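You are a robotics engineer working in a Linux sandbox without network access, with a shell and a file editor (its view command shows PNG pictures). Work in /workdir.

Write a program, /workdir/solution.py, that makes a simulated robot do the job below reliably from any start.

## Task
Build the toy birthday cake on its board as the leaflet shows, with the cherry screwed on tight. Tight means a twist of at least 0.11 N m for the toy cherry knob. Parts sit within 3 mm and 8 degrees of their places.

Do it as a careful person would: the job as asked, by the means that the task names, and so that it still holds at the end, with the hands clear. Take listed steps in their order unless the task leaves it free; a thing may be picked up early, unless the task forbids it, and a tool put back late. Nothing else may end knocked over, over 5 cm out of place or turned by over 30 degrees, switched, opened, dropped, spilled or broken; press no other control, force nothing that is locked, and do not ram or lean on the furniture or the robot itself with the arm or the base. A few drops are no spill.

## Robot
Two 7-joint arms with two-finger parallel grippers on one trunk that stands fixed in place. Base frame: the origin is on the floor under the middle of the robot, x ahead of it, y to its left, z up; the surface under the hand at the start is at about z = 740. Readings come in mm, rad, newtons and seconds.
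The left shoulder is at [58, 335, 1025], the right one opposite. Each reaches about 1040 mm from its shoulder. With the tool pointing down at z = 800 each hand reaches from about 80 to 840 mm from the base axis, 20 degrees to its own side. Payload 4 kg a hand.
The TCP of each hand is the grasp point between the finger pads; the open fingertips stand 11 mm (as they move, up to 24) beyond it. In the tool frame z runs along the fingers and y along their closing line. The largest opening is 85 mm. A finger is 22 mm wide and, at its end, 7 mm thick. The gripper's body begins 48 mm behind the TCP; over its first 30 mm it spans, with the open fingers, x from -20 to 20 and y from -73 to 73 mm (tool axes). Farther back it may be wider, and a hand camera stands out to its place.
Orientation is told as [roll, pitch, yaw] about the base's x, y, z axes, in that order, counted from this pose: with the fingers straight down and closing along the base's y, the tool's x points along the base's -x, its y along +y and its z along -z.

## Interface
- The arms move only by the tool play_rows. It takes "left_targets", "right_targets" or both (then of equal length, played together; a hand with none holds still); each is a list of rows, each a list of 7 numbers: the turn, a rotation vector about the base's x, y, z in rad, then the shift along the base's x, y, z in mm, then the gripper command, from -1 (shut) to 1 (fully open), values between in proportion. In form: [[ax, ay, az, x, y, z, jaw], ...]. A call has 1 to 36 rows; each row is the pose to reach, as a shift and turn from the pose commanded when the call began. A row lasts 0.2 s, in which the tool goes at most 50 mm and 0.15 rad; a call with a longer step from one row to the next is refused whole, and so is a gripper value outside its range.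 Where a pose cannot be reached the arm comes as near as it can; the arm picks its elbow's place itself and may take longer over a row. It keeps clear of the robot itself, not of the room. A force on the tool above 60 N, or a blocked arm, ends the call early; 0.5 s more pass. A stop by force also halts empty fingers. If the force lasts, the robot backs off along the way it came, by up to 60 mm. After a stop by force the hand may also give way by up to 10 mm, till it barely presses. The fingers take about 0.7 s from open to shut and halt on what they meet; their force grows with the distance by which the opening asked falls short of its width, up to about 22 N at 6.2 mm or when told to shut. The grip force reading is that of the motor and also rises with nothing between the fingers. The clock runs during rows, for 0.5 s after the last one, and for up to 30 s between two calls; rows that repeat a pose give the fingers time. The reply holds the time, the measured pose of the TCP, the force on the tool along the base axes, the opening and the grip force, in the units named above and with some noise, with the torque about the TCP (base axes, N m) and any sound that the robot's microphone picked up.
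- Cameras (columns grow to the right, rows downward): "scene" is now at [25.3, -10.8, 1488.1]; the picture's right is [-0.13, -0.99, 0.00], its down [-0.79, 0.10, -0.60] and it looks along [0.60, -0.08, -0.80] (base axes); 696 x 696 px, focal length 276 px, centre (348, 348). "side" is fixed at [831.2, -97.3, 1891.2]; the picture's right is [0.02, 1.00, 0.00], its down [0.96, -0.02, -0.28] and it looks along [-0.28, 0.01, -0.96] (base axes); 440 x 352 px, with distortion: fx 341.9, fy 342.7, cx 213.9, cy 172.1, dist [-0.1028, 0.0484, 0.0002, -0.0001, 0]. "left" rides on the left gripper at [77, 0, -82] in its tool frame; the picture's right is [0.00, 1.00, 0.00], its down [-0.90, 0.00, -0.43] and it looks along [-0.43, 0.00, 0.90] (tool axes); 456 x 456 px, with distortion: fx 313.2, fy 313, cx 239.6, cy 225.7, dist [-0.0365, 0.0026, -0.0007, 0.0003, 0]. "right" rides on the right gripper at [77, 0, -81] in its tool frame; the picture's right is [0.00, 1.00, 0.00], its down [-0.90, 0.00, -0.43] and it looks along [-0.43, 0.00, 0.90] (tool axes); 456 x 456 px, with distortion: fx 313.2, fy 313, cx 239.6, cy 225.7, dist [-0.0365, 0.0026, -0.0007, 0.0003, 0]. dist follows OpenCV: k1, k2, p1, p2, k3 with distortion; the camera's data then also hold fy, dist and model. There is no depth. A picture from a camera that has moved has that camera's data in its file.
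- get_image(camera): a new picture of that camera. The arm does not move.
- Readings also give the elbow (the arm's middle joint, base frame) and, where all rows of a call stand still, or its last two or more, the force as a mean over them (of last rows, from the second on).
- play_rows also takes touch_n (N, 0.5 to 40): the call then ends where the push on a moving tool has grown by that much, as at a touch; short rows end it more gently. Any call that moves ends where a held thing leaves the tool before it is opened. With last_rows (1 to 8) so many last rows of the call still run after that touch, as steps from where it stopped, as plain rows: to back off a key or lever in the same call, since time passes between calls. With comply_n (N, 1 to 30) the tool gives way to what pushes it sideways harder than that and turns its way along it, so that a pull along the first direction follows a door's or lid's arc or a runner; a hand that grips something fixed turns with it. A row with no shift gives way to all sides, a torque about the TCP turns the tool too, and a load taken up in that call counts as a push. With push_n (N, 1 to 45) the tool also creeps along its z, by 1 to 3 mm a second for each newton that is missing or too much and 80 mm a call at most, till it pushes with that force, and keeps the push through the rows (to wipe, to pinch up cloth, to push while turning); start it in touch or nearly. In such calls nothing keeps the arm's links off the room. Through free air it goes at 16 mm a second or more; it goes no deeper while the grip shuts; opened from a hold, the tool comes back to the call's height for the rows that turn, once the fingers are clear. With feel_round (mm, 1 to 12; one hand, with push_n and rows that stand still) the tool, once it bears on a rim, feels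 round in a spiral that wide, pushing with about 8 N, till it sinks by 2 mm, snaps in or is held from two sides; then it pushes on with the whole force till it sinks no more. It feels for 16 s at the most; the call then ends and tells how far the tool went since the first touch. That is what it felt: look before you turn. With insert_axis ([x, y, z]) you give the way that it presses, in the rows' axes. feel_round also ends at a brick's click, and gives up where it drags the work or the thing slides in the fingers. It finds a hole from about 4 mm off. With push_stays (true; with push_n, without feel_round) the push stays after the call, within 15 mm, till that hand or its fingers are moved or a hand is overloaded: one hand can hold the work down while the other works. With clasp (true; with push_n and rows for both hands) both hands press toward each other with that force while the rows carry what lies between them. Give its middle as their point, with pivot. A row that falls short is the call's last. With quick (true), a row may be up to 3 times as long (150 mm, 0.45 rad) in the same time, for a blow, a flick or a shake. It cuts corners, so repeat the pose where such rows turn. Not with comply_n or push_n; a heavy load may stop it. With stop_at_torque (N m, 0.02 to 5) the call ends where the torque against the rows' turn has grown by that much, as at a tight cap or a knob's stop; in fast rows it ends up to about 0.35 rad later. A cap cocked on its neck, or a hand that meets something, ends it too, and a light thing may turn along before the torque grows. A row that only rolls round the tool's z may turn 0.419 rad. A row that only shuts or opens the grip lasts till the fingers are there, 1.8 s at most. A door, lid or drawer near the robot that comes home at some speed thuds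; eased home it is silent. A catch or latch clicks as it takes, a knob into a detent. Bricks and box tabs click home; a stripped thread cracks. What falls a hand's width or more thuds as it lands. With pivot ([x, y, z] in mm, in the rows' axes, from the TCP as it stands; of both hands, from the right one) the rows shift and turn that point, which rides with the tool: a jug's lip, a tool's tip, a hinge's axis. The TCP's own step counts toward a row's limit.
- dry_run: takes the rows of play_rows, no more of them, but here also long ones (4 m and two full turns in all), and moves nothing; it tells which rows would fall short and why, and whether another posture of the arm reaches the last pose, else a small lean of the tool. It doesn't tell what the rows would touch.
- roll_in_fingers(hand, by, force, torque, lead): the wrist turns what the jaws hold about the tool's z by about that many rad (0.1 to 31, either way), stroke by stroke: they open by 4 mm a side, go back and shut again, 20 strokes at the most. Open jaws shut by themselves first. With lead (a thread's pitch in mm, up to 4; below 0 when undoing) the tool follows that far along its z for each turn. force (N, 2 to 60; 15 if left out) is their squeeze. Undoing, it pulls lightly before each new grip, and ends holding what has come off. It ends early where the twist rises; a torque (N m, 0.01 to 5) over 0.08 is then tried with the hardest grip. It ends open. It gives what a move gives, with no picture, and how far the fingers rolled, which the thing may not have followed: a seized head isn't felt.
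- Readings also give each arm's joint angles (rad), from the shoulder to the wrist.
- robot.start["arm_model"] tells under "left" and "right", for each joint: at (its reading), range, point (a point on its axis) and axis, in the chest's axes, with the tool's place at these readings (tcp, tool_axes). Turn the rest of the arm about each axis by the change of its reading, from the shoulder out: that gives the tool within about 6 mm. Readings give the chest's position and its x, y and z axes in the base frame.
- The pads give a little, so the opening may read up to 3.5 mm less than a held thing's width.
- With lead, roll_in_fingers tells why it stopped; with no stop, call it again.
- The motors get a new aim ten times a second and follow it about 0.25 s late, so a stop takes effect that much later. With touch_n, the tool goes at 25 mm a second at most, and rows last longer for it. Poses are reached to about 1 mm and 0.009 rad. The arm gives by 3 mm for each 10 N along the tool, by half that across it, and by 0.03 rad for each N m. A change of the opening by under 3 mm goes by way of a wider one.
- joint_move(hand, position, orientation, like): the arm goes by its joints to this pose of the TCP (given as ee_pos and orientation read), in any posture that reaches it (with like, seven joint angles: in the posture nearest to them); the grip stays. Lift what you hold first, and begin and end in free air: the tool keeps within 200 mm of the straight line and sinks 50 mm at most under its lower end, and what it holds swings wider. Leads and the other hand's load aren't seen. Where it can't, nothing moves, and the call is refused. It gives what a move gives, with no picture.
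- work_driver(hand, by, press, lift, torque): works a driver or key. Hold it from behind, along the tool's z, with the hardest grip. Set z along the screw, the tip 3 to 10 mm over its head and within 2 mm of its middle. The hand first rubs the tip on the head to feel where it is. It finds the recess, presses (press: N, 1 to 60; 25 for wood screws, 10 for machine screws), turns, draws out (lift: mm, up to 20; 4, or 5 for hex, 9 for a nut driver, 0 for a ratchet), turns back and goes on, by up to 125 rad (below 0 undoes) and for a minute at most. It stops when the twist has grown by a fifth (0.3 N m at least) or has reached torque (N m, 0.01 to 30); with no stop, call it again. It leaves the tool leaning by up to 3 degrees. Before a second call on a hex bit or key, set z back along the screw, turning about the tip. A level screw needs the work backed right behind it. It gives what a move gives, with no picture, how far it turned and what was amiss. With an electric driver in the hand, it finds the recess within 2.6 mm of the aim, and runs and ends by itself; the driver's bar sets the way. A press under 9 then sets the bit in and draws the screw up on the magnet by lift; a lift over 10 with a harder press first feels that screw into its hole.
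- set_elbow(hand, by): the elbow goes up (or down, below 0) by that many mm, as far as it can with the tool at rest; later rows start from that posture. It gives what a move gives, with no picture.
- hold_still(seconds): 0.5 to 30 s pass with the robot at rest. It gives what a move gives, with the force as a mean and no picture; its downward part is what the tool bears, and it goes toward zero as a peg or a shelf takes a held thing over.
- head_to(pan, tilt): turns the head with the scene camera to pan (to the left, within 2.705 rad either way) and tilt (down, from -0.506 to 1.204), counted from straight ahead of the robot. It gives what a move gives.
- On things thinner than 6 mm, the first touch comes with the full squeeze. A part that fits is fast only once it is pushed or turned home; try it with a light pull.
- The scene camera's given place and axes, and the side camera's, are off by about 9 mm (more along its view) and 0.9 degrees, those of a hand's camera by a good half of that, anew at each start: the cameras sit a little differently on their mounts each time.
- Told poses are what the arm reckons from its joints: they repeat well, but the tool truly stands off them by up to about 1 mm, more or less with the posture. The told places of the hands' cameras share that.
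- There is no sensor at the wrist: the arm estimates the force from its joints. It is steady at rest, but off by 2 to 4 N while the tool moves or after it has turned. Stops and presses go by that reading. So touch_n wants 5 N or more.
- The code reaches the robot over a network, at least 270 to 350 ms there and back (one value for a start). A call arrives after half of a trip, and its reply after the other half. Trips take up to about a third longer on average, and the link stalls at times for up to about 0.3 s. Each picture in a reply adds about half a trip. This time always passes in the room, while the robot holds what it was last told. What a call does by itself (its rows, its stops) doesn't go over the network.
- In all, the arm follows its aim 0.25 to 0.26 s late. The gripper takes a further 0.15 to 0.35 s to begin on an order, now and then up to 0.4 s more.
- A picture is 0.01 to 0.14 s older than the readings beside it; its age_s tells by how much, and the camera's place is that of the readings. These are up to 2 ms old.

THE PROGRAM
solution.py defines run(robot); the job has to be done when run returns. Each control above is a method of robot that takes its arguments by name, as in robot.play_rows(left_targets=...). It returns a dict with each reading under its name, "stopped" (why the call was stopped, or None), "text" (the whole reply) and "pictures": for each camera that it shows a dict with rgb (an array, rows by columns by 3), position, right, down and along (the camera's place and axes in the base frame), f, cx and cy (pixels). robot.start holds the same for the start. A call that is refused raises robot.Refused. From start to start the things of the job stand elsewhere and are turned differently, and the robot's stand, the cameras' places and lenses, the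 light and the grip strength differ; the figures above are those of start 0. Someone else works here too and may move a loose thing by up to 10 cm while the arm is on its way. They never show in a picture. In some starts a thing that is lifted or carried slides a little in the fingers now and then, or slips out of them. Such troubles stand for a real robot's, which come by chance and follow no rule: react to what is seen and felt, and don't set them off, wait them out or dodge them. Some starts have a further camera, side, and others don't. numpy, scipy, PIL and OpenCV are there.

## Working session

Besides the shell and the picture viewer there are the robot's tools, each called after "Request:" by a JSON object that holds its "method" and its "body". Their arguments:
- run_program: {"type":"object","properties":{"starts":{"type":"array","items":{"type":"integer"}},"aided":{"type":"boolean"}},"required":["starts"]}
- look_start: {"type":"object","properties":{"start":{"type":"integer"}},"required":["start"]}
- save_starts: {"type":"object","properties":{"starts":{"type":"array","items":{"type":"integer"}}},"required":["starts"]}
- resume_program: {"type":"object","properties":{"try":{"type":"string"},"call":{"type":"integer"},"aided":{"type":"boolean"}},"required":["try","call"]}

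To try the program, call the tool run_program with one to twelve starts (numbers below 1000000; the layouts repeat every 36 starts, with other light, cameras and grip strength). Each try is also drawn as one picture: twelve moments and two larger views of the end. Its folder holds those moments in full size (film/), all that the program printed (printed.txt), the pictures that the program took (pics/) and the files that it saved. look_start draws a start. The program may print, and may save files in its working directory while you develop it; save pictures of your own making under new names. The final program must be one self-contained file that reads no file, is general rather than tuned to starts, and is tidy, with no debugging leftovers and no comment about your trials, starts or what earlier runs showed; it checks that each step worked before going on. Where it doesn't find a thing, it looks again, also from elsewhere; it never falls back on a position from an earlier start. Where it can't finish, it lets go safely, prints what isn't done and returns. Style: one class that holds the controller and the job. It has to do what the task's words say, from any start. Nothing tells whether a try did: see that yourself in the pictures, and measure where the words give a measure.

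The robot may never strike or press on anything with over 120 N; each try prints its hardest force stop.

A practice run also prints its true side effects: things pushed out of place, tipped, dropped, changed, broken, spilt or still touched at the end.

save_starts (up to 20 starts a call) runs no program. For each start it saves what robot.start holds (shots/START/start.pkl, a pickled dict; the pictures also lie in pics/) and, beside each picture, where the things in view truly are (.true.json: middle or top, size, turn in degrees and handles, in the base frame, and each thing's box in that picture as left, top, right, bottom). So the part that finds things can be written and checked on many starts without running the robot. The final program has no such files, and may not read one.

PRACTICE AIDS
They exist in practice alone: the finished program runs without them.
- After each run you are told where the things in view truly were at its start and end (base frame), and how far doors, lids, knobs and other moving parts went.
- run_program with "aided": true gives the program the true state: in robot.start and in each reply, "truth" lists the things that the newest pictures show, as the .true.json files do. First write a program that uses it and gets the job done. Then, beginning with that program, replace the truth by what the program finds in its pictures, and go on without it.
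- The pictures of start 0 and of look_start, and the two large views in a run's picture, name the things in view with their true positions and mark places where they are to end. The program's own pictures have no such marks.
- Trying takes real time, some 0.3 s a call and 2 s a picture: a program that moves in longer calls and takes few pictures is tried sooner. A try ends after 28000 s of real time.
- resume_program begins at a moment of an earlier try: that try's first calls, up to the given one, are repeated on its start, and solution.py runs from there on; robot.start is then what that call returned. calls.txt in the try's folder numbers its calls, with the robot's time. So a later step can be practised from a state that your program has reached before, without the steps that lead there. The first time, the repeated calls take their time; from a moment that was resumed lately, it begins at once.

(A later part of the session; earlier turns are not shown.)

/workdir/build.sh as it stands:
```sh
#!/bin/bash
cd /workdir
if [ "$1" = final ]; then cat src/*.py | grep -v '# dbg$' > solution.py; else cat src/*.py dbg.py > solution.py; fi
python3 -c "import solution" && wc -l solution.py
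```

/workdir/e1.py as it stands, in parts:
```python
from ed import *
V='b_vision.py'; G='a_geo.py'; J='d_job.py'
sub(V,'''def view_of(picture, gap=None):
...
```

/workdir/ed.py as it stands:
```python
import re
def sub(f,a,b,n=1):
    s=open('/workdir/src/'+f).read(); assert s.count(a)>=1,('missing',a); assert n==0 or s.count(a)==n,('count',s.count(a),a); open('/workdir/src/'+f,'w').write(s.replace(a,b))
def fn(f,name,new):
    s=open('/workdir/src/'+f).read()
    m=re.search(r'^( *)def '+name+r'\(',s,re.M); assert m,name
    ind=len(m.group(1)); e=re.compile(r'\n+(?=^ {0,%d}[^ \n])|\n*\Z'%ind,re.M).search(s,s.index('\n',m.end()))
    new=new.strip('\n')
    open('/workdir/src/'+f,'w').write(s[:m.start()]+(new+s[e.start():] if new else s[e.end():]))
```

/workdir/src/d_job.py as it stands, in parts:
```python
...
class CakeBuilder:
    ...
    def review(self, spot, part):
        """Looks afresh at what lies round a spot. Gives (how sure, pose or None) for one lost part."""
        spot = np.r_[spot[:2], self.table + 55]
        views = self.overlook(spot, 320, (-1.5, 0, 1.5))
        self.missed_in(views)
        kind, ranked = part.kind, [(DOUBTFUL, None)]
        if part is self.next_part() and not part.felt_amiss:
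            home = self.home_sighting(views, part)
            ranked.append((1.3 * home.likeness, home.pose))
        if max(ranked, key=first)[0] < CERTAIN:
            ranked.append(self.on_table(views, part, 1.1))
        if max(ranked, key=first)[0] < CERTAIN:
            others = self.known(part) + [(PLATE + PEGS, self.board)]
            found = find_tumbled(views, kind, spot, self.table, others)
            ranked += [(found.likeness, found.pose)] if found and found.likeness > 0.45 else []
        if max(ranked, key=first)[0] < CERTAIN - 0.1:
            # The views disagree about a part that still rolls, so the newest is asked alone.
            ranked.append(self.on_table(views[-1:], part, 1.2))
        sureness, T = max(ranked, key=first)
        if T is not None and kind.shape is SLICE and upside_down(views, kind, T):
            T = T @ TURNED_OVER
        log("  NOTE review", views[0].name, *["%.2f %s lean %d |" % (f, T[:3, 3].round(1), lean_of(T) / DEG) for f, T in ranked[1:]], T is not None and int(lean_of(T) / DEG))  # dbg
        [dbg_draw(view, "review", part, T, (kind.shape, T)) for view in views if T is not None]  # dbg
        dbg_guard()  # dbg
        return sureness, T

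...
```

```bash
cd /workdir && cat src/b_vision.py
```

```text
# ---------------------------------------------------------------- pictures

def view_of(picture):
    """A picture with its camera and its edges."""
    camera = pose(picture["position"])
    axes = np.array([picture["right"], picture["down"], picture["along"]]).T
    camera[:3, :3] = Rotation.from_matrix(axes).as_matrix()
    rgb = np.asarray(picture["rgb"], np.float32)
    view = Record(
        camera=camera, size=np.array(rgb.shape[1::-1]),
        focal=np.array([picture["f"], picture.get("fy", picture["f"])]),
        centre=np.array([picture["cx"], picture["cy"]]), lens=picture.get("dist", [0] * 5),
        rgb=cv2.GaussianBlur(rgb, (0, 0), 0.8), tone=cv2.GaussianBlur(np.sqrt(rgb + 10), (0, 0), 0.7),
        hand=np.zeros(rgb.shape[:2], bool))
    down, right = np.gradient(view.tone, axis=(0, 1))
    slopes = np.array([norm(np.float32(np.cos(a)) * right + np.float32(np.sin(a)) * down, axis=2)
                       for a in np.arange(8) * np.pi / 8])
    view.faint = 0.08 + 2 * float(np.median(slopes[0]))
    along = np.maximum(slopes - np.roll(slopes, 4, 0), 0) / (slopes + 2 * view.faint)
    view.edges = ndimage.gaussian_filter(255 * along + 0.5, (0, 1, 1)).astype(np.uint8)
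    return view


def mount(view, fix):
    """Sets a hand camera's view right. fix: how that camera truly sits in the tool's frame."""
    view.camera = view.tool @ fix
    view.hand = grown(silhouette(view, finger_shapes(view.gap), view.tool), 3)
    return view


def project(view, points):
    local = (np.asarray(points) - view.camera[:3, 3]) @ view.camera[:3, :3]
    x, y = (local[..., k] / np.maximum(local[..., 2], 1) for k in (0, 1))
    k1, k2, p1, p2, k3 = view.lens
    r = np.minimum(x * x + y * y, 3)
    gain = 1 + r * (k1 + r * (k2 + r * k3)) + 2 * (p1 * y + p2 * x) * (r < 3)
    return np.stack([x * gain + p2 * r, y * gain + p1 * r], -1) * view.focal + view.centre


def at_height(view, pixel, z):
    """Where the ray through a pixel meets a level plane."""
    flat = (np.asarray(pixel) - view.centre) / view.focal
    ray = view.camera[:3, :3] @ np.r_[flat * (1 - view.lens[0] * (flat @ flat)), 1]
    return view.camera[:3, 3] + ray * (z - view.camera[2, 3]) / min(ray[2], -1e-3)


def scale_at(view, point):
    """Pixels to the mm at a point."""
    return view.focal[0] / max((point - view.camera[:3, 3]) @ view.camera[:3, 2], 1)


def in_frame(view, pixels):
    return ((pixels > 2) & (pixels < view.size - 3)).all(-1)


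def read(image, pixels):
    at = np.clip(np.round(pixels), 0, np.array(image.shape[1::-1]) - 1).astype(int)
    return image[at[..., 1], at[..., 0]]


def in_sight(view, pixels):
    return in_frame(view, pixels) & ~read(view.hand, pixels)


def grown(mask, pixels):
    disc = cv2.getStructuringElement(cv2.MORPH_ELLIPSE, (2 * pixels + 1,) * 2)
    return cv2.dilate(mask.astype(np.uint8), disc) > 0


def silhouette(view, shape, T):
    mask = np.zeros(view.hand.shape, np.uint8)
    for body in shape:
        pixels = np.clip(np.round(project(view, apply(T, body.corners))), -9000, 9000)
        cv2.fillConvexPoly(mask, cv2.convexHull(pixels.astype(np.int32)), 1)
    return mask > 0


def covered_by(view, things):
    return np.any([silhouette(view, shape, T) for shape, T in things], 0)


def hidden(body, points, eye):
    """Which points a convex body hides from the eye, all in the body's frame."""
    middle = body.corners.mean(0)
    close = np.flatnonzero(norm(np.cross(unit(points - eye), middle - eye), axis=1)
                           < norm(body.corners - middle, axis=1).max() * body.opaque)
    start = points[close] @ body.normals.T - body.offsets + 0.15
    end = eye @ body.normals.T - body.offsets + 0.15
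    cut = start / np.where(abs(start - end) < 1e-9, 1e-9, start - end)
    enters = np.where(start > 0, np.where(end >= 0, 2, cut), 0).max(1)
    leaves = np.where((end > 0) & (start <= 0), cut, 1).min(1)
    return np.isin(np.arange(len(points)), close[enters < leaves])


def outline(view, shape, T, others=(), held=False):
    """The edges of a shape that show in a view. others: the (shape, pose) pairs that may hide it."""
    eye = apply(inv(T), view.camera[:3, 3])
    points, steps = [], []
    for body in shape:
        facing = (body.faces * (eye - body.points)).sum(2) > 0
        shown = np.flatnonzero((facing[0] != facing[1]) | (body.crease & facing[0]))
        for other in shape:
            if other is not body and other.opaque:
                shown = shown[~hidden(other, body.points[shown], eye)]
        points.append(apply(T, body.points[shown]))
        steps.append(body.steps[shown] @ T[:3, :3].T)
    points, steps = np.concatenate(points), np.concatenate(steps)
    pixels = project(view, points)
    strokes = project(view, points + steps) - pixels
    lengths = norm(strokes, axis=1)
    shown = in_frame(view, pixels) if held else in_sight(view, pixels)
    for other, place in others:
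        back = inv(place)
        for body in other:
            shown[shown] = ~hidden(body, apply(back, points[shown]), apply(back, view.camera[:3, 3]))
    return Record(points=points[shown], pixels=pixels[shown], lengths=lengths[shown],
                  normals=unit(strokes[shown])[:, ::-1] * (1, -1),
                  share=lengths[shown].sum() / max(lengths.sum(), 1e-9))


def lattice(reaches, step):
    axes = [np.arange(-(reach // step), reach // step + 1) * step for reach in reaches]
    return np.stack(np.meshgrid(*axes, indexing="ij"), -1).reshape(-1, len(axes))


def thinned(line, most):
    """Some points of an outline, with the directions of their edges and their shares of its length."""
    some = slice(None, None, 1 + len(line.points) // most)
    normals, lengths = line.normals[some], line.lengths[some]
    ways = np.round(np.arctan2(normals[:, 1], normals[:, 0]) * 8 / np.pi).astype(int) % 8
    return line.points[some], ways, lengths / max(lengths.sum(), 1)


def slide(view, line, shifts):
    """For each shift, how well it lays an outline on the picture's edges."""
    points, ways, shares = thinned(line, 130)
    fits = []
    for some in np.array_split(shifts, 1 + len(shifts) // 500):
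        at = np.clip(project(view, points + some[:, None]) + 0.5, 0, view.size - 1).astype(int)
        fits.append(view.edges[ways, at[..., 1], at[..., 0]] @ shares)
    return np.concatenate(fits)


def slid(view, shape, T, reach, others=()):
    """(how well, pose): a pose shifted level, by up to reach, to where it suits the edges best."""
    shifts = lattice((reach, reach, 0), 2 / scale_at(view, T[:3, 3]))
    fits = slide(view, outline(view, shape, T, others), shifts)
    return fits.max(), nudged(T, shifts[fits.argmax()])


def match(view, line, reach):
    """Adds to an outline how far the nearest edge lies from each point and how plain it is."""
    across = np.arange(-reach - 0.5, reach + 0.6, 0.5)
    spots = (line.pixels[:, None] + line.normals[:, None] * across[:, None]).astype(np.float32)
    beside = (line.normals[:, None, ::-1] * (1, -1)).astype(np.float32)
    tones = sum(cv2.remap(view.tone, spots + k * beside, None, cv2.INTER_CUBIC,
                          borderMode=cv2.BORDER_REPLICATE) for k in (-1, 0, 1)) / 3
    slope = norm(tones[:, 2:] - tones[:, :-2], axis=2)
    before, here, after, across = slope[:, :-2], slope[:, 1:-1], slope[:, 2:], across[2:-2]
    peaks = np.where((here >= before) & (here > after), here, 0)
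    best = np.arange(len(spots)), (np.sqrt(peaks) * np.exp(-2 * (across / reach) ** 2)).argmax(1)
    bend = np.minimum(before[best] - 2 * here[best] + after[best], -1e-6)
    line.misses = across[best[1]] + np.clip((before[best] - after[best]) / bend / 4, -0.25, 0.25)
    line.plain = peaks[best] ** 2 / (peaks[best] ** 2 + view.faint ** 2)
    line.weights = line.plain * np.minimum(line.lengths / 3, 1) / (1 + (4 * line.misses / reach) ** 2)
    moved = project(view, line.points[:, None] + 0.01 * np.eye(3)) - line.pixels[:, None]
    line.pull = (moved * line.normals[:, None]).sum(2) / 0.01
    return line


def levers(line, frame):
    """How each matched point answers to the six small moves along and about a frame's axes."""
    arms = line.points - frame[:3, 3]
    return np.c_[line.pull @ frame[:3, :3], np.cross(arms, line.pull) @ frame[:3, :3]]


def doubts(x, y, z, roll, pitch, yaw):
    """How far, in mm and degrees, a fit may be expected to move a pose."""
    return np.array([x, y, z, roll * DEG, pitch * DEG, yaw * DEG]) + 1e-5


FIXED = doubts(0, 0, 0, 0, 0, 0)


def fit(views, shape, T, doubt, others=(), reaches=(5, 4, 3, 2, 2), grip=None):
    """Moves a pose onto the pictures' edges. The doubt counts in base axes, or in a grip's frame.

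    Gives the pose, the views that show it with their weights, the largest share of its outline
    that one of them shows, and the share of the outline that lies on edges.
    """
    total = np.zeros(6)
    for reach in reaches:
        lines = [(view, outline(view, shape, T, others, held=grip is not None)) for view in views]
        lines = [(view, match(view, line, reach)) for view, line in lines if len(line.points) >= 10]
        if not lines:
            return Record(pose=T, views=[], seen=0.0, support=0.0)
        frame = pose(T[:3, 3]) if grip is None else grip
        J = np.concatenate([levers(line, frame) for _, line in lines])
        weights, misses = np.concatenate([(line.weights, line.misses) for _, line in lines], 1)
        step = np.linalg.solve(J.T * weights @ J + np.diag(doubt ** -2),
                               J.T @ (weights * misses) - total / doubt ** 2)
        total += step
        T = frame @ pose(step[:3], step[3:]) @ inv(frame) @ T
    found = Record(pose=T, views=[], weights=[], seen=max(line.share for _, line in lines))
    supports = []
    for view, line in lines:
        scale = scale_at(view, T[:3, 3])
        left = (line.misses - levers(line, frame) @ step) / (0.7 + 0.3 * scale)
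        supports.append(np.average(line.plain * np.exp(-left ** 4), weights=line.lengths))
        found.views.append(view)
        found.weights.append(line.share ** 2 * scale * abs(unit(T[:3, 3] - view.camera[:3, 3])[2]))
    found.support = float(np.average(supports, weights=found.weights))
    return found


def turned_to(views, board, marks):
    """The board's pose, turned so that the marks on it lie on edges."""
    return max((board @ spin(yaw) for yaw in np.arange(-30, 30) * DEG), key=lambda T: sum(
        slide(view, outline(view, marks, T), np.zeros((1, 3)))[0] for view in views))


def rough_mount(views):
    """A hand camera's pose in the tool that lays the pads on the edges which all views share."""
    shared = ndimage.gaussian_filter(np.median([view.edges for view in views], 0), (0, 1.2, 1.2))
    view, fix = Record(**{**vars(views[0]), "edges": shared}), MOUNT
    for reaches, step in (((18, 18, 28), 1), ((2, 2, 3), 0.3)):
        view.camera, shifts = view.tool @ fix, lattice(reaches, step)
        line = outline(view, pads(view.gap), view.tool, held=True)
        fix = fix @ pose(shifts[slide(view, line, -shifts @ view.camera[:3, :3].T).argmax()])
    return fix


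def traced(view, shape, guesses, grip=None):
    """A shape's outline, matched to the picture from the best of some guessed poses."""
    T = max((fit([view], shape, T, doubts(2, 2, 2, 1, 1, 1), reaches=(4, 3, 2, 2), grip=grip)
             for T in guesses), key=support_of).pose
    line = match(view, outline(view, shape, T, held=grip is not None), 2)
    line.own = apply(inv(T), line.points)
    return line


def calibrate(views, board):
    """How a hand camera truly sits on its mount, and the board's pose.

    The views show the board and the open fingers, the first of them from straight above.
    """
    fix = rough_mount(views)
    wobbles = [pose((x, 0, 0), (0, 0, roll * DEG)) for x, roll in lattice((1, 1), 1)]
    fingers = [traced(mount(view, fix), pads(view.gap), view.tool @ wobbles, view.tool) for view in views]
    for reach, heights in ((50, (0,)), (8, range(-12, 13, 2))):
        _, board = max((slid(views[0], PLATE, raised(board, z), reach) for z in heights), key=first)
    shape = PLATE
    for turn in range(7):
        if turn == 3:
            shape, board = PLATE + PEGS, turned_to(views, board, PEGS)
        stiffness = np.diag(np.r_[doubts(5, 5, 5, 0, 0, 2), doubts(4, 4, 4, 2, 2, 2)] ** -2)
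        push = np.zeros(12)
        for view, pad_line in zip(views, fingers):
            board_line = traced(view, shape, [slid(view, PLATE, board, 20 - 2 * turn)[1]])
            for line, T in ((board_line, board), (pad_line, view.tool)):
                offsets = line.pixels - project(view, apply(T, line.own))
                J = np.c_[levers(line, board) * (line is board_line), -levers(line, view.camera)]
                stiffness += J.T * line.weights @ J
                push += J.T @ (line.weights * (line.misses + (offsets * line.normals).sum(1)))
        step = np.linalg.solve(stiffness, push)
        board, fix = board @ pose(step[:3], step[3:6]), fix @ pose(step[6:9], step[9:])
        views = [mount(view, fix) for view in views]
    checks = [fit([view], PLATE, board, FIXED, reaches=(2,)) for view in views]
    checks += [fit([view], pads(view.gap), view.tool, FIXED, reaches=(2,), grip=view.tool) for view in views]
    return Record(fix=fix, board=board, support=min(map(support_of, checks)))


# ---------------------------------------------------------------- colours

def tints(rgb):
    """Red and blue against green, as logarithms."""
    logs = np.log(rgb + 8)
    return logs[..., ::2] - logs[..., 1:2]


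def table_tint(views, board):
    """The table's tint as one camera sees it."""
    spots = board[:3, 3] + lattice((250, 400, 0), 10) - (100, 0, 0)
    spots = spots[norm(spots - board[:3, 3], axis=1) > BOARD_RADIUS + 25]
    pixels = [project(view, spots) for view in views]
    return np.median(np.concatenate([tints(read(view.rgb, at[in_sight(view, at)]))
                                     for view, at in zip(views, pixels)]), 0)


def paint(view, table):
    """Tells of each pixel how far it has each colour, judged by the table's tint and brightness."""
    redder, bluer = np.moveaxis(tints(view.rgb) - table, 2, 0)
    blown = view.rgb[..., :2].min(2) > 247
    plain = (redder < 0.11) & (redder > -0.25) & (abs(bluer) < 0.3) & ~blown & ~view.hand
    light, weight = np.log(view.rgb + 8), plain.astype(np.float32) + 1e-3
    light -= (cv2.GaussianBlur(light * weight[..., None], (0, 0), 18)
              / cv2.GaussianBlur(weight, (0, 0), 18)[..., None])
    balanced = view.rgb * np.exp(0.3 * (table[0] - table[1]) * np.float32([-1, 0, 1]))
    red, _, blue = np.moveaxis(balanced - balanced[..., 1:2], 2, 0) / (balanced.max(2) + 4)
    hue, depth = np.arctan2(blue, red) / DEG, np.hypot(blue, red)
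    dark = light[..., 0] < -0.05
    reddish = (hue > -14) & (hue < 70) & (depth > np.where(dark, 0.68, 0.13))
    pinkness = expit((hue - 6.5) / 2.5 - np.maximum(depth - 0.58, 0) / 0.04)
    colours = {
        "red": reddish * (1 - pinkness),
        "pink": reddish * pinkness,
        "blue": (blue > 0.04) & (blue - red > 0.14),
        "yellow": (hue > -125) & (hue < -35) & (depth > 0.2) & ~plain,
        "white": ((redder > 0.08) | blown) & (light[..., 1] > 0.03) & (depth < 0.3),
        "brown": ((redder > 0.11) & dark) | (light[..., 1] < -1.2)}
    colours["table"] = plain & (sum(colours.values()) == 0)
    view.colours = {name: mask * ~view.hand for name, mask in colours.items()}
    return view


# ---------------------------------------------------------------- finding parts

DOUBTFUL, SURE, CERTAIN = 0.3, 0.5, 0.75


def middle_of(kind, T):
    return apply(T, kind.middle)


def colour_of(view, kind, upright):
    """How far each pixel has a part's colour. A pink slice is yellow below its icing."""
    sponge = kind is KINDS["pink slice"] and not upright
    return view.colours[kind.colour] + float(sponge) * view.colours["yellow"]


def sighting(views, kind, T, doubt, others=(), reaches=(4, 3, 2, 2)):
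    """A part's fit, with the belief (0 to 1) that its edges and colours give in it."""
    views = [view for view in views if in_frame(view, project(view, middle_of(kind, T)))]
    found = fit(views, kind.shape, T, doubt, others, reaches)
    found.kind, shares = kind, []
    found.belief = found.likeness = found.empty = 0.0
    for view in found.views:
        scale, table = scale_at(view, T[:3, 3]), view.colours["table"]
        inside = silhouette(view, kind.shape[:1], found.pose)
        around = grown(inside, int(2 + 4 * scale)) & ~grown(inside, int(1 + 2 * scale))
        shares.append([image[mask].sum() / max((mask & ~view.hand).sum(), 1) for image, mask in (
            (table, inside), (table, around), (view.colours[kind.colour], inside),
            (colour_of(view, kind, lean_of(T) < 30 * DEG), inside))])
    if shares:
        found.empty, clear, own, coloured = np.average(shares, 0, found.weights)
        if lean_of(T) < 150 * DEG:
            coloured = min(coloured, 5 * own)
        if kind.shape is CANDLE:
            coloured, clear = 4 * coloured, 1
        found.likeness = found.support * (1 - found.empty) * min(1, coloured / 0.6) ** 0.4
        found.belief = found.likeness * min(1, clear / 0.35)
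    return found


def resting_doubt(kind, T):
    if lean_of(T) > 45 * DEG and kind.shape is not SLICE:
        return doubts(3, 3, 1.5, 3, 3, 4)
    return doubts(3, 3, 1 if kind.shape is CANDLE else 0.15, 0, 0, 4 * (kind.step > 0))


def blobs(view, mask, table, least, most):
    """(pixel, radius in pixels) of a mask's round spots whose radii lie between so many mm."""
    room = cv2.distanceTransform(mask.astype(np.uint8), cv2.DIST_L2, 5)
    smooth = cv2.GaussianBlur(room, (0, 0), 2)
    peaks = np.argwhere((smooth == ndimage.maximum_filter(smooth, 7)) & (room > 2))[:, ::-1]
    spots = []
    for pixel in peaks[np.argsort(-read(room, peaks))]:
        if all(norm(pixel - other) > 1.2 * radius for other, radius in spots):
            spots.append((pixel, read(room, pixel)))
    return [(pixel, radius) for pixel, radius in spots
            if least < radius / scale_at(view, at_height(view, pixel, table + 15)) < most]


def candidates(view, kind, table, others, lying):
    """Sightings in one view that may be parts of this kind, apart from the things known."""
    unknown = ~view.hand & ~grown(covered_by(view, others), 2)
    coloured = colour_of(view, kind, not lying) * unknown
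    rests = [raised(T, table) for T in (kind.rests if lying else kind.rests[:1])]
    if kind.shape is CANDLE:
        spots = blobs(view, grown(ndimage.uniform_filter(coloured * 1.0, 3) > 0.3, 5), table, 1, 22)
        rests[0] = raised(rests[0], RACK_FLOOR)
    else:
        girth = min(kind.radius, 26)
        spots = blobs(view, ~grown(~grown(~view.colours["table"] & unknown, 4), 4), table,
                      0.55 * girth, 1.35 * girth + 6)
    for (pixel, radius), rest in product(spots, rests):
        spot = at_height(view, pixel, middle_of(kind, rest)[2])
        steepness = unit(view.camera[:3, 3] - spot)[2]
        if (WORK_X[0] < spot[0] < WORK_X[1] and abs(spot[1]) < WORK_Y and steepness > 0.45
                and read(coloured, pixel + lattice((0.7, 0.7), 0.1) * radius).mean() > 0.05):
            period = kind.step if lean_of(rest) < 45 * DEG else 2 * np.pi
            turned = [spin(yaw) @ rest for yaw in np.arange(0, period + 1e-3, 7.5 * DEG)]
            reach = 24 if kind.shape is CANDLE else 6 + kind.height / 8 + kind.radius / 8
            _, T = max((slid(view, kind.shape, nudged(T, spot - middle_of(kind, T)), reach)
                        for T in turned), key=first)
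            found = sighting([view], kind, T, resting_doubt(kind, T), others)
            if found.seen > 0.5 and found.belief > 0.2:
                yield found


def coincide(a, b):
    way = middle_of(a.kind, a.pose) - middle_of(b.kind, b.pose)
    return norm(way[:2]) < 8 + min(a.kind.radius, 20) + min(b.kind.radius, 20)


def find_parts(views, names, table, others, lying):
    """A sighting, or None, for each name: together, the reading of the views that is most believed."""
    sightings = []
    for name in dict.fromkeys(names):
        kind, tried = KINDS[name], []
        singles = [found for view in views
                   for found in candidates(view, kind, table, others, lying or kind.shape is BERRY)]
        for T in (found.pose for found in sorted(singles, key=lambda found: -found.belief)):
            if all(abs(apply(T, kind.cloud) - apply(A, kind.cloud)).max() > 3 for A in tried):
                tried.append(T)
                sightings.append(sighting(views, kind, T, resting_doubt(kind, T), others))
    spots = []
    for found in sorted(sightings, key=lambda found: -found.belief):
        spot = next((spot for spot in spots if coincide(found, spot[0])), [])
        spots += [] if spot else [spot]
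        spot.append(found)
    nothing = Record(belief=DOUBTFUL)
    choices = [[next((found for found in spot if found.kind is KINDS[name]), nothing)
                for spot in spots + [[]] * len(names)] for name in names]
    _, columns = linear_sum_assignment([[-found.belief ** 2 for found in row] for row in choices])
    return [None if row[k] is nothing else row[k] for row, k in zip(choices, columns)]


def unexplained(view, things):
    """A copy of a view in which the edges of the things known are faded."""
    drawn = np.zeros(view.edges.shape, bool)
    for shape, T in things:
        points, ways, _ = thinned(outline(view, shape, T, things), 5000)
        columns, rows = np.round(project(view, points)).astype(int).T
        drawn[ways, rows, columns] = True
    drawn = ndimage.maximum_filter(drawn, (3, 7, 7), mode="wrap")
    return Record(**{**vars(view), "edges": np.where(drawn, view.edges // 4, view.edges)})


def attitudes(kind, step):
    """Turns, about a step apart, over the ways in which a part may have come to lie."""
    for lean in np.arange(0, (91 if kind.shape is SLICE else 127) * DEG, step):
        for way in np.linspace(0, 2 * np.pi, int(2 * np.pi * np.sin(lean) / step) + 1, endpoint=False):
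            for yaw in np.arange(0, kind.step or DEG, step):
                yield spin(way) @ pose(turn=(0, lean, 0)) @ spin(yaw)


def tumbled_poses(views, kind, centre, shifts, step):
    """A few poses, shifted so from a centre, in which a part best suits all the views together."""
    spots = centre + shifts
    colour = np.mean([read(np.minimum(4 * ndimage.uniform_filter(colour_of(view, kind, False), 11), 1),
                           project(view, spots)) for view in views], 0)
    spots, weights = spots[colour > 0.45], np.sqrt(colour[colour > 0.45])
    if not len(spots):
        return []
    tables, matches, chosen = [], [], []
    for view in views:
        depths = (np.r_[[centre], spots] - view.camera[:3, 3]) @ view.camera[:3, 2]
        zooms, zoom = np.unique(np.round(depths[0] / depths[1:] * 16) / 16, return_inverse=True)
        pixels = np.clip(2 * np.round(project(view, spots) / 2), 0, view.size - 1).astype(int)
        cells, cell = np.unique(np.c_[pixels @ (1, view.size[0]), zoom], axis=0, return_inverse=True)
        tables.append((view, zooms[:, None, None], cells, cell.ravel()))
    for turned in attitudes(kind, step):
        T, fits = nudged(turned, centre - middle_of(kind, turned)), 0
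        for view, zooms, cells, cell in tables:
            points, ways, shares = thinned(outline(view, kind.shape, T, held=True), 70)
            offsets = np.round(zooms * (project(view, points) - project(view, centre))).astype(int)
            at = offsets @ (1, view.size[0]) + ways * view.hand.size
            fits = fits + (view.edges.take(cells[:, :1] + at[cells[:, 1]], mode="clip") @ shares)[cell]
        best = np.argmax(fits * weights)
        matches.append((fits[best] * weights[best], spots[best], nudged(T, spots[best] - centre)))
    for _, spot, T in sorted(matches, key=first, reverse=True):
        if len(chosen) < 24 and sum(norm(spot - other) < 20 for other, _ in chosen) < 8:
            chosen.append((spot, T))
    return [T for _, T in chosen]


def find_tumbled(views, kind, centre, table, others):
    """The best sighting, or None, of a part that may lie at any height and in any attitude."""
    fresh, best = [unexplained(view, others) for view in views], None
    for shifts, step in ((lattice((140, 140, 54), 3), 18 * DEG), (lattice((12, 12, 16), 2), 11.25 * DEG)):
        for T in tumbled_poses(fresh, kind, centre, shifts, step):
            T = T @ TURNED_OVER if kind.shape is SLICE and upside_down(views, kind, T) else T
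            found = sighting(views, kind, T, doubts(3, 3, 3, 6, 6, 6), others, (5, 4, 3, 3, 2, 2))
            possible = apply(found.pose, kind.cloud)[:, 2].min() > table - 5 and all(
                norm(middle_of(kind, A - found.pose)) > (25 if shape is SLICE else 7)
                for shape, A in others if shape is kind.shape)
            shown = found.seen > 0.5 and len(found.views) > 1
            if possible and shown and (not best or found.likeness > best.likeness):
                best = found
        if not best or best.likeness > CERTAIN:
            break
        centre = middle_of(kind, best.pose)
    return best


def upside_down(views, kind, T):
    """Whether a slice's pink icing, or its cream stripe, shows its top where this pose has its foot."""
    foot = np.split(SLICE[0].corners, 2)[0]
    faces, normals = (foot + np.roll(foot, -1, 0) + TIER * UP) / 2, SLICE[0].normals[:-2]
    marks, images = faces + (STRIPE - TIER / 2) * UP, [view.tone[..., 2] / 4 for view in views]
    if kind.colour == "pink":
        faces = marks = np.r_[faces + (TIER / 2 - 4) * UP, circle(14, TIER, 6)]
        normals = np.r_[normals, [UP] * 6]
        images = [view.colours["pink"] - view.colours["yellow"] for view in views]
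    lead = T[2, 2] / 2
    for (view, image), (sign, way) in product(zip(views, images), ((1, T), (-1, T @ TURNED_OVER))):
        points = apply(way, faces)
        facing = (normals @ way[:3, :3].T * unit(view.camera[:3, 3] - points)).sum(1)
        shown = (facing * scale_at(view, middle_of(kind, T)) > 0.5) & in_frame(view, project(view, points))
        lead += sign * read(image, project(view, apply(way, marks[shown]))).sum()
    upside_down.last = np.round(lead, 1)  # dbg
    return lead < 0
```

```bash
cd /workdir && python3 - <<'E'
from ed import *
sub('d_job.py','for f, T in ranked[1:]], T is not None','for f, T in ranked[1:] if T is not None], T is not None',1)
E
./build.sh
ls runs | grep 028; grep -v '^      ' runs/028_start83/log.txt | tail -70
```

```text
1836 solution.py
028_start74
028_start75
028_start76
028_start77
028_start78
028_start79
028_start80
028_start81
028_start82
028_start83
028_start84
028_start85
  left 5.1 SNAG [0. 0.]
  left 5.0 SNAG [1.3 0. ]
  left 5.0 SNAG [-1.3  0. ]
  left 4.8 SNAG [0.  1.3]
  left 5.1 SNAG [ 0.  -1.3]
  left 4.9 SNAG [2.8 0. ]
  left 5.0 SNAG [-2.8  0. ]
  left 4.6 SNAG [4.4 0. ]
  left 4.9 SNAG [-4.4  0. ]
  NOTE board 0.71 [619.1 -48.8 739.5] 30.5 0.36 [622.7 -50.6 739.7] 33.8
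  setting 0.0
  hold p75 0.64 [0.1 0.1 0. ] 0.0 0.69 [-0.5  0.3  0.7] -13.7 
  board p75 sup 0.74 seen 0.75 [ 0.1  0.  -0.5] sup 0.74 seen 0.75 [ 0.1  0.  -0.5]
  host sup 0.75 seen 0.09 [ 0.8 -0.3 -0. ]
  left 5.2 SNAG [0. 0.]
  left 5.1 SNAG [1.3 0. ]
  left 5.1 SNAG [-1.3  0. ]
  left 5.1 SNAG [0.  1.3]
  left 5.2 SNAG [ 0.  -1.3]
  left 4.8 SNAG [2.8 0. ]
  left 5.3 SNAG [-2.8  0. ]
  left 4.9 SNAG [4.4 0. ]
  left 5.3 SNAG [-4.4  0. ]
  NOTE board 0.72 [619.2 -48.6 739.5] 30.6 0.72 [619.2 -48.6 739.4] 30.6
  hold p78 0.60 [-0.1 -0.   0. ] 0.0 0.65 [-0.3 -0.   1. ] -30.1 
  LOST cherry [509.9 120.  739.6]
  LOST berry [498.7 303.1 754.9]
  found cherry 0.68 3 [502.6 113.7 757.9] 111
  found berry NONE
  NOTE review p79 0.18 [619.7 -48.8 868. ] lean 0 | 0.74 [502.6 113.7 757.9] lean 111 | 0.69 [503.9 115.3 759.4] lean 126 | 111
  plan 10.1 (direct inf) ('left', 0) 60 [502.6 113.7 757.9] pick 2.2 ('RELAY', array([ 420. , -100. ,  743.1]), 20)
  confirm p82 sup 0.87 bel 0.87 seen 1.00 [ 1.2 -1.9 -0.8]
  hold p83 0.44 [0.2 0.1 0. ] -0.0 0.63 [-0.1 -0.1  0.8] 25.8 SLIPPED
  plan 0.0 (direct 0.0) ('right', 0) 0 [ 419.5 -101.3  739.6] pick 0.0 
  astray True [1.73, -0.43, 1.26, 0.02, 0.42, 0.12, -0.57]
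  confirm p84 sup 0.26 bel 0.00 seen 1.00 [-0.9  9.  -0. ]
  LOST cherry [ 419.5 -101.3  739.6]
  found cherry 0.85 3 [379.  -46.4 739.7] 0
  found berry NONE
  NOTE review p85 0.00 [619.9 -48.9 863.5] lean 0 | 0.94 [379.  -46.4 739.7] lean 0 | 0
  plan 0.0 (direct 0.0) ('right', 0) 0 [379.  -46.4 739.7] pick 0.0 
  confirm p88 sup 0.90 bel 0.89 seen 1.00 [ 0.2  0.5 -0. ]
  setting 0.0
  hold p89 0.74 [ 0.3 -0.3  0.1] 0.0 0.79 [-0.2 -0.3  0.7] 0.4 
  board p89 sup 0.74 seen 0.76 [-0.3 -0.2 -0.5] sup 0.74 seen 0.76 [-0.3 -0.2 -0.5]
  host sup 0.80 seen 0.10 [ 0.6 -0.1 -0. ]
  left 0.6  [0. 0.]
  seated p90 sup 0.95 bel 0.95 seen 1.00 [ 0.3 -0.6  4.5] lean 0.0 | sup 0.95 bel 0.95 seen 1.00 [ 0.2 -0.3  4.6] lean 1.4 |
  rolled 1223.7 6.283 3 None [-1.5 -0.2 -1.4]
  rolled 1253.7 6.283 3 None [-0.1  1.  -1. ]
  rolled 1284.1 6.283 3 None [-0.5  1.2 -1.6]
  rolled 1313.8 6.283 3 None [-1.4  0.1 -1.9]
  rolled 1353.6 6.283 4 None [-0.4 -0.2  0.3]
  rolled 1388.9 6.283 4 None [-1.1  1.2 -0.4]
  rolled 1404.5 0.646 2 the twist at the wrist rose to the torque asked for [ 0.1  0.4 -1.1]
  rolled 1418.3 0.035 2 the twist at the wrist rose to the torque asked for [-0.2  0.7  0. ]
  rolled 1432.2 0.14 2 the twist at the wrist rose to the torque asked for [-0.4  0.3  0.7]
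  cherry p91 sup 0.92 [ 0.1 -0.2  0.3]
===== berry 1438.7
  plan 3.1 (direct 3.1) ('left', 0) -15 [761.4  26.8 739.7] pick 0.2 
  confirm p92 sup 0.88 bel 0.88 seen 1.00 [ 0.8 -1.9  0. ]
  setting 2.6
  hold p93 0.79 [-0.5 -0.1 -0.1] -0.1 0.87 [ 0.1 -0.2 -1.5] -1.2 
  board p93 sup 0.51 seen 0.67 [ 0.3 -0.1 -0.1] sup 0.51 seen 0.67 [ 0.3 -0.1 -0.1]
  left 1.5  [0.5 0. ]
  seated p94 sup 0.78 bel 0.78 seen 1.00 [-0. -0.  0.] lean 0.0 | sup 0.92 bel 0.92 seen 1.00 [-0.5 -0.9  4. ] lean 1.2 |
  pressed -1.7 NOTE
===== berry 1491.2
  found berry NONE
  found berry NONE
```

```bash
cd /workdir && cat t2.py dev.py m.py last.py ev.sh seg.sh; cat src/c_plan.py
```

```text
from dev import *
import dev
for n in('dbg_draw','dbg_guard','dbg_state'): setattr(dev,n,lambda *a:None)
dev.log=print
run='027_start70'; get,st=runviews(run)
k=[i for i,d in enumerate(st) if abs(d['clock']-887.6)<.1][0]
for n0 in(58,66,80):
    s=builder(run,k); part=s.next_part(); s.lose(part)
    s.overlook=lambda *a:[get(n0+i) for i in range(3)]
    t=time.time(); r=s.review(part.last_seen if n0<80 else np.array([480,0,760.]),part); print('->',r[0],time.time()-t)
    if n0==66: T=r[1]
s=builder(run,k); part=s.next_part(); part.pose=nudged(T,(12,-35,0)); part.reviewed=True
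print(s.confirm(part,get(77)),part.pose[:3,3])
import glob,json,sys,time,pickle
for f in sorted(glob.glob('/workdir/src/*.py')): exec(compile(open(f).read(),f,'exec'))
np.set_printoptions(suppress=True,precision=2,linewidth=200)
def load(f):
    d=json.load(open(f[:-4]+'.json')); d['rgb']=cv2.imread(f)[...,::-1].copy(); return d
_view_of=view_of
def view_of(p,gap=None,off=(0,0,0)):
    v=_view_of(p); v.tool=v.camera@pose(off)@inv(MOUNT); v.gap=gap; return v
def pics(run,h): return [f for f in sorted(glob.glob(f'/workdir/runs/{run}/pics/*_{h}.png'),key=lambda f:int(f.split('/')[-1].split('_')[0])) if '/000_' not in f]
BOARDS={13:(686,8),22:(622,-80),5:(614,-56),15:(646,60),34:(622,148),3:(594,60)}
def draw(v,items,sc=2,gamma=.7):
    im=cv2.resize((255*(np.clip(v.tone**2-10,0,255)/255)**gamma).astype('u1')[...,::-1],None,fx=sc,fy=sc,interpolation=cv2.INTER_CUBIC)
    for sh,T,*o in items:
        for p in outline(v,sh,T,held=True).pixels: cv2.circle(im,tuple(int(x) for x in (p+.5)*sc),0 if sc<1.5 else 1,o[0] if o else (0,255,0),-1)
    return im
def sheet(ims,cols,f='/workdir/v/a.png'):
    ims=list(ims)
    while len(ims)%cols: ims.append(ims[0]*0)
    cv2.imwrite(f,np.vstack([np.hstack(ims[i:i+cols]) for i in range(0,len(ims),cols)]))
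def survey(s,h):
    c=pickle.load(open('/workdir/v/cal.pkl','rb'))[s,h]
    vs=[mount(view_of(load(f),85.2),c.fix) for f in pics(f'005_start{s}',h)]; t=table_tint(vs,c.board)
    return [paint(v,t) for v in vs],c.board
PAL=dict(blue=(255,80,0),red=(0,0,255),pink=(200,130,255),yellow=(0,200,255),white=(255,255,255),brown=(20,50,110),table=(60,120,60))
def cmap(v):
    im=np.zeros((*v.hand.shape,3),'u1')
    for k,m in v.colours.items(): im[m]=PAL[k]
    return im
def truth(s):
    out=[]
    for t in json.load(open(f'/workdir/shots/{s%36}/pics/000_scene.true.json'))['things']:
        n=[k for k in KINDS if all(w in t['name'] for w in k.split())][0]; c=np.array(t['centre'],float)
        if 'slice' in n: c[:2]+=2.5*np.array([np.cos(t['yaw']*DEG),np.sin(t['yaw']*DEG)])
        out.append((n,c,t['yaw']))
    return out
def crop(v,p,items,half=45,size=240,cm=False):
    c=project(v,p); sc=size/(2*half*scale_at(v,p)); M=np.array([[sc,0,size/2-sc*c[0]],[0,sc,size/2-sc*c[1]]])
    src=cmap(v) if cm else (255*(np.clip(v.tone**2-10,0,255)/255)**.7).astype('u1')[...,::-1]
    im=cv2.warpAffine(np.ascontiguousarray(src),M,(size,size),flags=cv2.INTER_NEAREST if cm else cv2.INTER_CUBIC)
    for sh,T,*o in items:
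        for q in outline(v,sh,T,held=True).pixels: cv2.circle(im,tuple(int(x+.5) for x in M@[*q,1]),1,o[0] if o else (0,255,0),-1)
    return im
NAMES=['chocolate slice']*3+['pink slice']*3+['core','sponge disc','jam disc','cream disc','sponge disc','icing disc','cherry']+['berry']*3+['candle']*3
def judge(s,names,res):
    tr=truth(s); out=[]
    for n,r in zip(names,res):
        if r is None: out.append(n[:4]+':NONE'); continue
        m=middle_of(r.kind,r.pose); d,nm=min((norm(c[:2]-m[:2]),nm) for nm,c,y in tr)
        out.append('%s %.2f/%d%s:%s'%(n[:3],r.belief,len(r.views),'L%d'%(lean_of(r.pose)/DEG) if lean_of(r.pose)>.8 else 'z%d'%round(r.pose[2,3]-740) if n=='candle' else '',('%.0f'%d if nm==n else 'WRONG'+nm[:4]) if d<15 else '(%d,%d)'%tuple(m[:2])))
    return ' | '.join(out)
import re
def runviews(run):
    """name -> loader"""
    d=f'/workdir/runs/{run}'; st=pickle.load(open(d+'/states.pkl','rb'))
    fs=[f for f in sorted(glob.glob(d+'/pics/*.png'),key=lambda f:int(f.split('/')[-1].split('_')[0])) if '/000_' not in f and 'scene' not in f]
    ps=re.findall(r'pic (p\d+) (\w+) ([\d.]+)',open(d+'/log.txt').read()); fs=fs[-len(ps):]
    def get(n):
        name,h,gap=ps[n-1]; assert h in fs[n-1],(fs[n-1],h)
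        v=paint(mount(view_of(load(fs[n-1]),float(gap),np.mean(st[-1]['offsets'][h],0) if 'offsets' in st[0] else (0,0,0)),(np.eye(4) if 'offsets' in st[0] else MOUNT)@st[0]['fix'][h]),st[0]['tint'][h]); v.name=name; return v
    return get,st
def builder(run,k=-1):
    st=pickle.load(open(f'/workdir/runs/{run}/states.pkl','rb'))
    s=CakeBuilder.__new__(CakeBuilder); s.parts=leaflet(); s.hold=None
    d=dict(st[k])
    for p,(T,pl) in zip(s.parts,d.pop('parts')): p.pose,p.placed=T,pl
    vars(s).update(d); return s
import sys,cv2,numpy as np,os,glob
run=sys.argv[1]; cols=int(sys.argv[2]); size=int(sys.argv[3]); d=glob.glob(f'/workdir/runs/{run}*')[0]
fs=[f for f in sorted(glob.glob(d+'/pics/*.png'),key=lambda f:int(f.split('/')[-1].split('_')[0])) if '/000_' not in f and 'scene' not in f]
n=open(d+'/log.txt').read().count(' pic p'); fs=fs[-n:]
ims=[]
for k in sys.argv[4:]:
    raw=k.endswith('r'); k=k.strip('r')
    f=f'{d}/p{k}.jpg'; im=cv2.imread(f if os.path.exists(f) and not raw else fs[int(k)-1]); im=cv2.resize(im,(size,size),interpolation=cv2.INTER_AREA)
    cv2.putText(im,k,(5,22),0,.8,(255,255,0),2); ims.append(im)
while len(ims)%cols: ims.append(ims[0]*0)
cv2.imwrite('/workdir/v/a.png',np.vstack([np.hstack(ims[i:i+cols]) for i in range(0,len(ims),cols)]))
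import sys,glob,cv2,numpy as np
pre=sys.argv[1]; k=int(sys.argv[2]) if len(sys.argv)>2 else 1
ims=[]
for d in sorted(glob.glob(f'runs/{pre}*')):
    f=sorted(glob.glob(d+'/pics/*.png'),key=lambda f:int(f.split('/')[-1].split('_')[0]))[-k]
    im=cv2.imread(f); im=(255*(im/255)**.65).astype('u1')
    cv2.putText(im,d.split('start')[1],(5,25),0,.9,(0,255,255),2); ims.append(im)
while len(ims)%4: ims.append(ims[0]*0)
cv2.imwrite('v/a.png',np.vstack([np.hstack(ims[i:i+4]) for i in range(0,len(ims),4)]))
#!/bin/bash
# notable events of runs
for d in runs/$1*; do echo "## $d $(tail -1 $d/printed.txt | cut -c1-60)"; awk '/^=====/{p=$2" "$NF; next} /SNAG|SLIPPED|LOST|MISSED|RELAY|heard|astray False|NONE|out of reach|NOTE|force stop/{ if(p){print " "p; p=""}; l=$0; sub(/^ +\. /,"  ",l); sub(/ e \[.*f [0-9.]+/,"",l); print substr(l,1,150)}' $d/log.txt | awk '/SNAG/{s=s" "$2; next} {if(s){print "  SNAG"s; s=""}; print} END{if(s)print "  SNAG"s}'; done
#!/bin/bash
# seg.sh RUN CLOCK : log of one part
awk -v c="$2" '/^=====/{on=($NF==c)} on' runs/$1/log.txt | grep -v "pic p\| state " | sed 's/  */ /g; s/>> stopped: //; s/ Tz [-0-9.]*//' | cut -c1-${3:-150}


# ---------------------------------------------------------------- the room

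def clutter_of(views, table, known, candles):
    """Points on whatever else stands on the table, and the spots where the table is bare.

    Such things are taken to rise from their near edge as steeply as the leaflet does.
    """
    xs, ys = np.arange(350, 1100, 10), np.arange(-750, 751, 10)
    cells = np.stack(np.meshgrid(xs, ys, [table], indexing="ij"), -1)[:, :, 0]
    bare, covered = np.zeros((2, len(xs), len(ys)), bool)
    for view in views:
        pixels = project(view, cells)
        other = ~view.colours["table"]
        bare |= in_sight(view, pixels) & ~read(grown(other, 3), pixels)
        covered |= in_sight(view, pixels) & read(other & ~grown(covered_by(view, known), 6), pixels)
    covered = ndimage.binary_opening(covered & ~bare, np.ones((3, 3)))
    depth = np.zeros(covered.shape)
    for k in range(1, len(xs)):
        depth[k] = (depth[k - 1] + 10) * (covered[k] | ((depth[k - 1] > 60) & ~bare[k]))
    heights = np.minimum(260, 1.75 * depth)
    for T in candles:
        rack = norm(cells[..., :2] - T[:2, 3], axis=2) < 75
        heights[rack] = RACK_TOP * (heights[rack] > 0)
    lowest = ndimage.minimum_filter(heights, 3)
    points = [cells[(heights >= z) & (lowest < z + 10)] + z * UP for z in range(10, 261, 10)]
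    return np.concatenate(points), cells[bare]


def near(points, spot, reach):
    return points[(abs(points[:, :2] - spot[:2]) < reach).all(1)]


# ---------------------------------------------------------------- paths and grasps

def glide(hand, A, B, step, turn=0.13):
    """Poses from A to B in steps of at most so much, turning the way that the wrist allows."""
    leans = [unit(np.cross(T[:3, 2], UP)) * lean_of(T @ DOWNWARD) for T in (A, B)]
    yaws = [yaw_of(pose(turn=-lean) @ T @ DOWNWARD) for lean, T in zip(leans, (A, B))]
    joints = posture(hand, B) - posture(hand, A)
    swing = -SIDE[hand] * (joints[0] + joints[6] + joints[4] * np.cos(posture(hand, B)[5]))
    swing += wrap(yaws[1] - yaws[0] - swing)
    shift, lean = (B - A)[:3, 3], leans[1] - leans[0]
    count = int(max(norm(shift) / step, np.hypot(swing, 1.3 * norm(lean)) / turn)) + 1
    return [pose(A[:3, 3] + s * shift, leans[0] + s * lean) @ spin(yaws[0] + s * swing) @ DOWNWARD
            for s in np.arange(1, count + 1) / count]


def steps_between(A, B):
    """Poses after A and up to B, no farther apart than a row allows."""
    shift, turn = (B - A)[:3, 3], turn_between(A, B)
    count = int(max(norm(shift) / 42, norm(turn) / 0.145)) + 1
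    return [nudged(A, shift * k / count, turn * k / count) for k in range(1, count + 1)]


def approach_of(T):
    """The way out of a grasp: upward, but within the plane of the pads."""
    return unit(UP - T[2, 1] * T[:3, 1])


def effort(hand, T, gap, lift, obstacles):
    """What speaks against working at a tool pose: the arm's strain, its lean and want of room."""
    cost = strain(hand, T)
    if cost < np.inf:
        cost = (cost + strain(hand, raised(T, lift))) / 2 + (lean_of(T @ DOWNWARD) / (35 * DEG)) ** 2
    if cost < np.inf:
        floor = min(hand_bottom(T, gap), pad_bottom(T, gap)) - 1
        room = hand_clearance(T, gap, obstacles[obstacles[:, 2] > floor])
        cost += (max(9 - room, 0) / 4) ** 2 + 30 * (room < 0)
    return cost


def pad_bottom(T, gap):
    corners = [(x, y, fingertip(gap) - 4.6) for x in (-6.4, 6.4) for y in (-gap / 2 - 7, gap / 2 + 7)]
    return apply(T, corners)[:, 2].min() - 4.6


def grasps(kind, T, table, obstacles, placing):
    """The ways in which either hand can hold a part that has this pose, each with its cost."""
    obstacles, ways = near(obstacles, T[:3, 3], 230), []
    for (number, grip), tilt in product(enumerate(kind.grips), np.arange(-150, 151, 7.5) * DEG):
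        if placing and not (grip.places and abs(tilt) < kind.most_tilt):
            continue
        middle = (0, 0, grip.height + 6.4 * (abs(np.cos(tilt)) + abs(np.sin(tilt))) + 4.6)
        gap = grip.width + (LET_GO if placing else ROUND_PART)
        for yaw in np.arange(90, 450, 180 if grip.flat else 15) * DEG:
            tool = T @ grip.frame @ tool_pose(middle, yaw, tilt) @ pose((0, 0, 11 - fingertip(grip.width)))
            if tool[2, 2] > -0.45 or abs(tool[2, 1]) > (0.55 if grip.flat else 0.2):
                continue
            tool = nudged(tool, approach_of(tool) * max(table + 1.5 - pad_bottom(tool, grip.width), 0))
            for hand in SIDE:
                cost = effort(hand, tool, gap, kind.entry + 20 if placing else 50, obstacles)
                if cost < np.inf and hand_bottom(tool, gap) > table + 4:
                    alike = round(yaw / DEG) % round(kind.step / DEG or 1)
                    ways.append(Record(hand=hand, grip=grip, tool=tool, key=(hand, number, tilt, alike),
                                       cost=cost + grip.cost + 5 * abs(tool[2, 1]),
                                       roll=posture(hand, tool)[6]))
    return ways


def cheapest(takings, settings):
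    """(cost, taking) of the best pair of grasps that hold the part in the same way."""
    by_key = {}
    for setting in settings:
        by_key.setdefault(setting.key, []).append(setting)
    return min(((a.cost + b.cost + 0.15 * abs(a.roll - b.roll), a)
                for a in takings for b in by_key.get(a.key, ())), key=first, default=(np.inf, None))


def leaflet():
    """The parts in the leaflet's order, each with its seat on the board and the part it goes onto."""
    parts = []

    def add(name, seat, host=None):
        parts.append(Record(name=name, kind=KINDS[name], seat=seat, host=host, pose=None, last_seen=None,
                            reviewed=False, misses=[], felt_amiss=False, placed=False))
        return parts[-1]

    for name, slots in (("chocolate slice", SLOTS[0::2]), ("pink slice", SLOTS[1::2])):
        for slot in slots:
            add(name, slot)
    core, level = add("core", pose(BOARD_TOP * UP)), BOARD_TOP + TIER
    for name in ("sponge disc", "jam disc", "cream disc", "sponge disc", "icing disc", "cherry"):
        level += add(name, pose(level * UP), core).kind.height
    for name, slots in (("berry", SLOTS[0::2]), ("candle", SLOTS[1::2])):
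        for slot in slots:
            add(name, raised(slot, TIER - PIN))
    return parts
```

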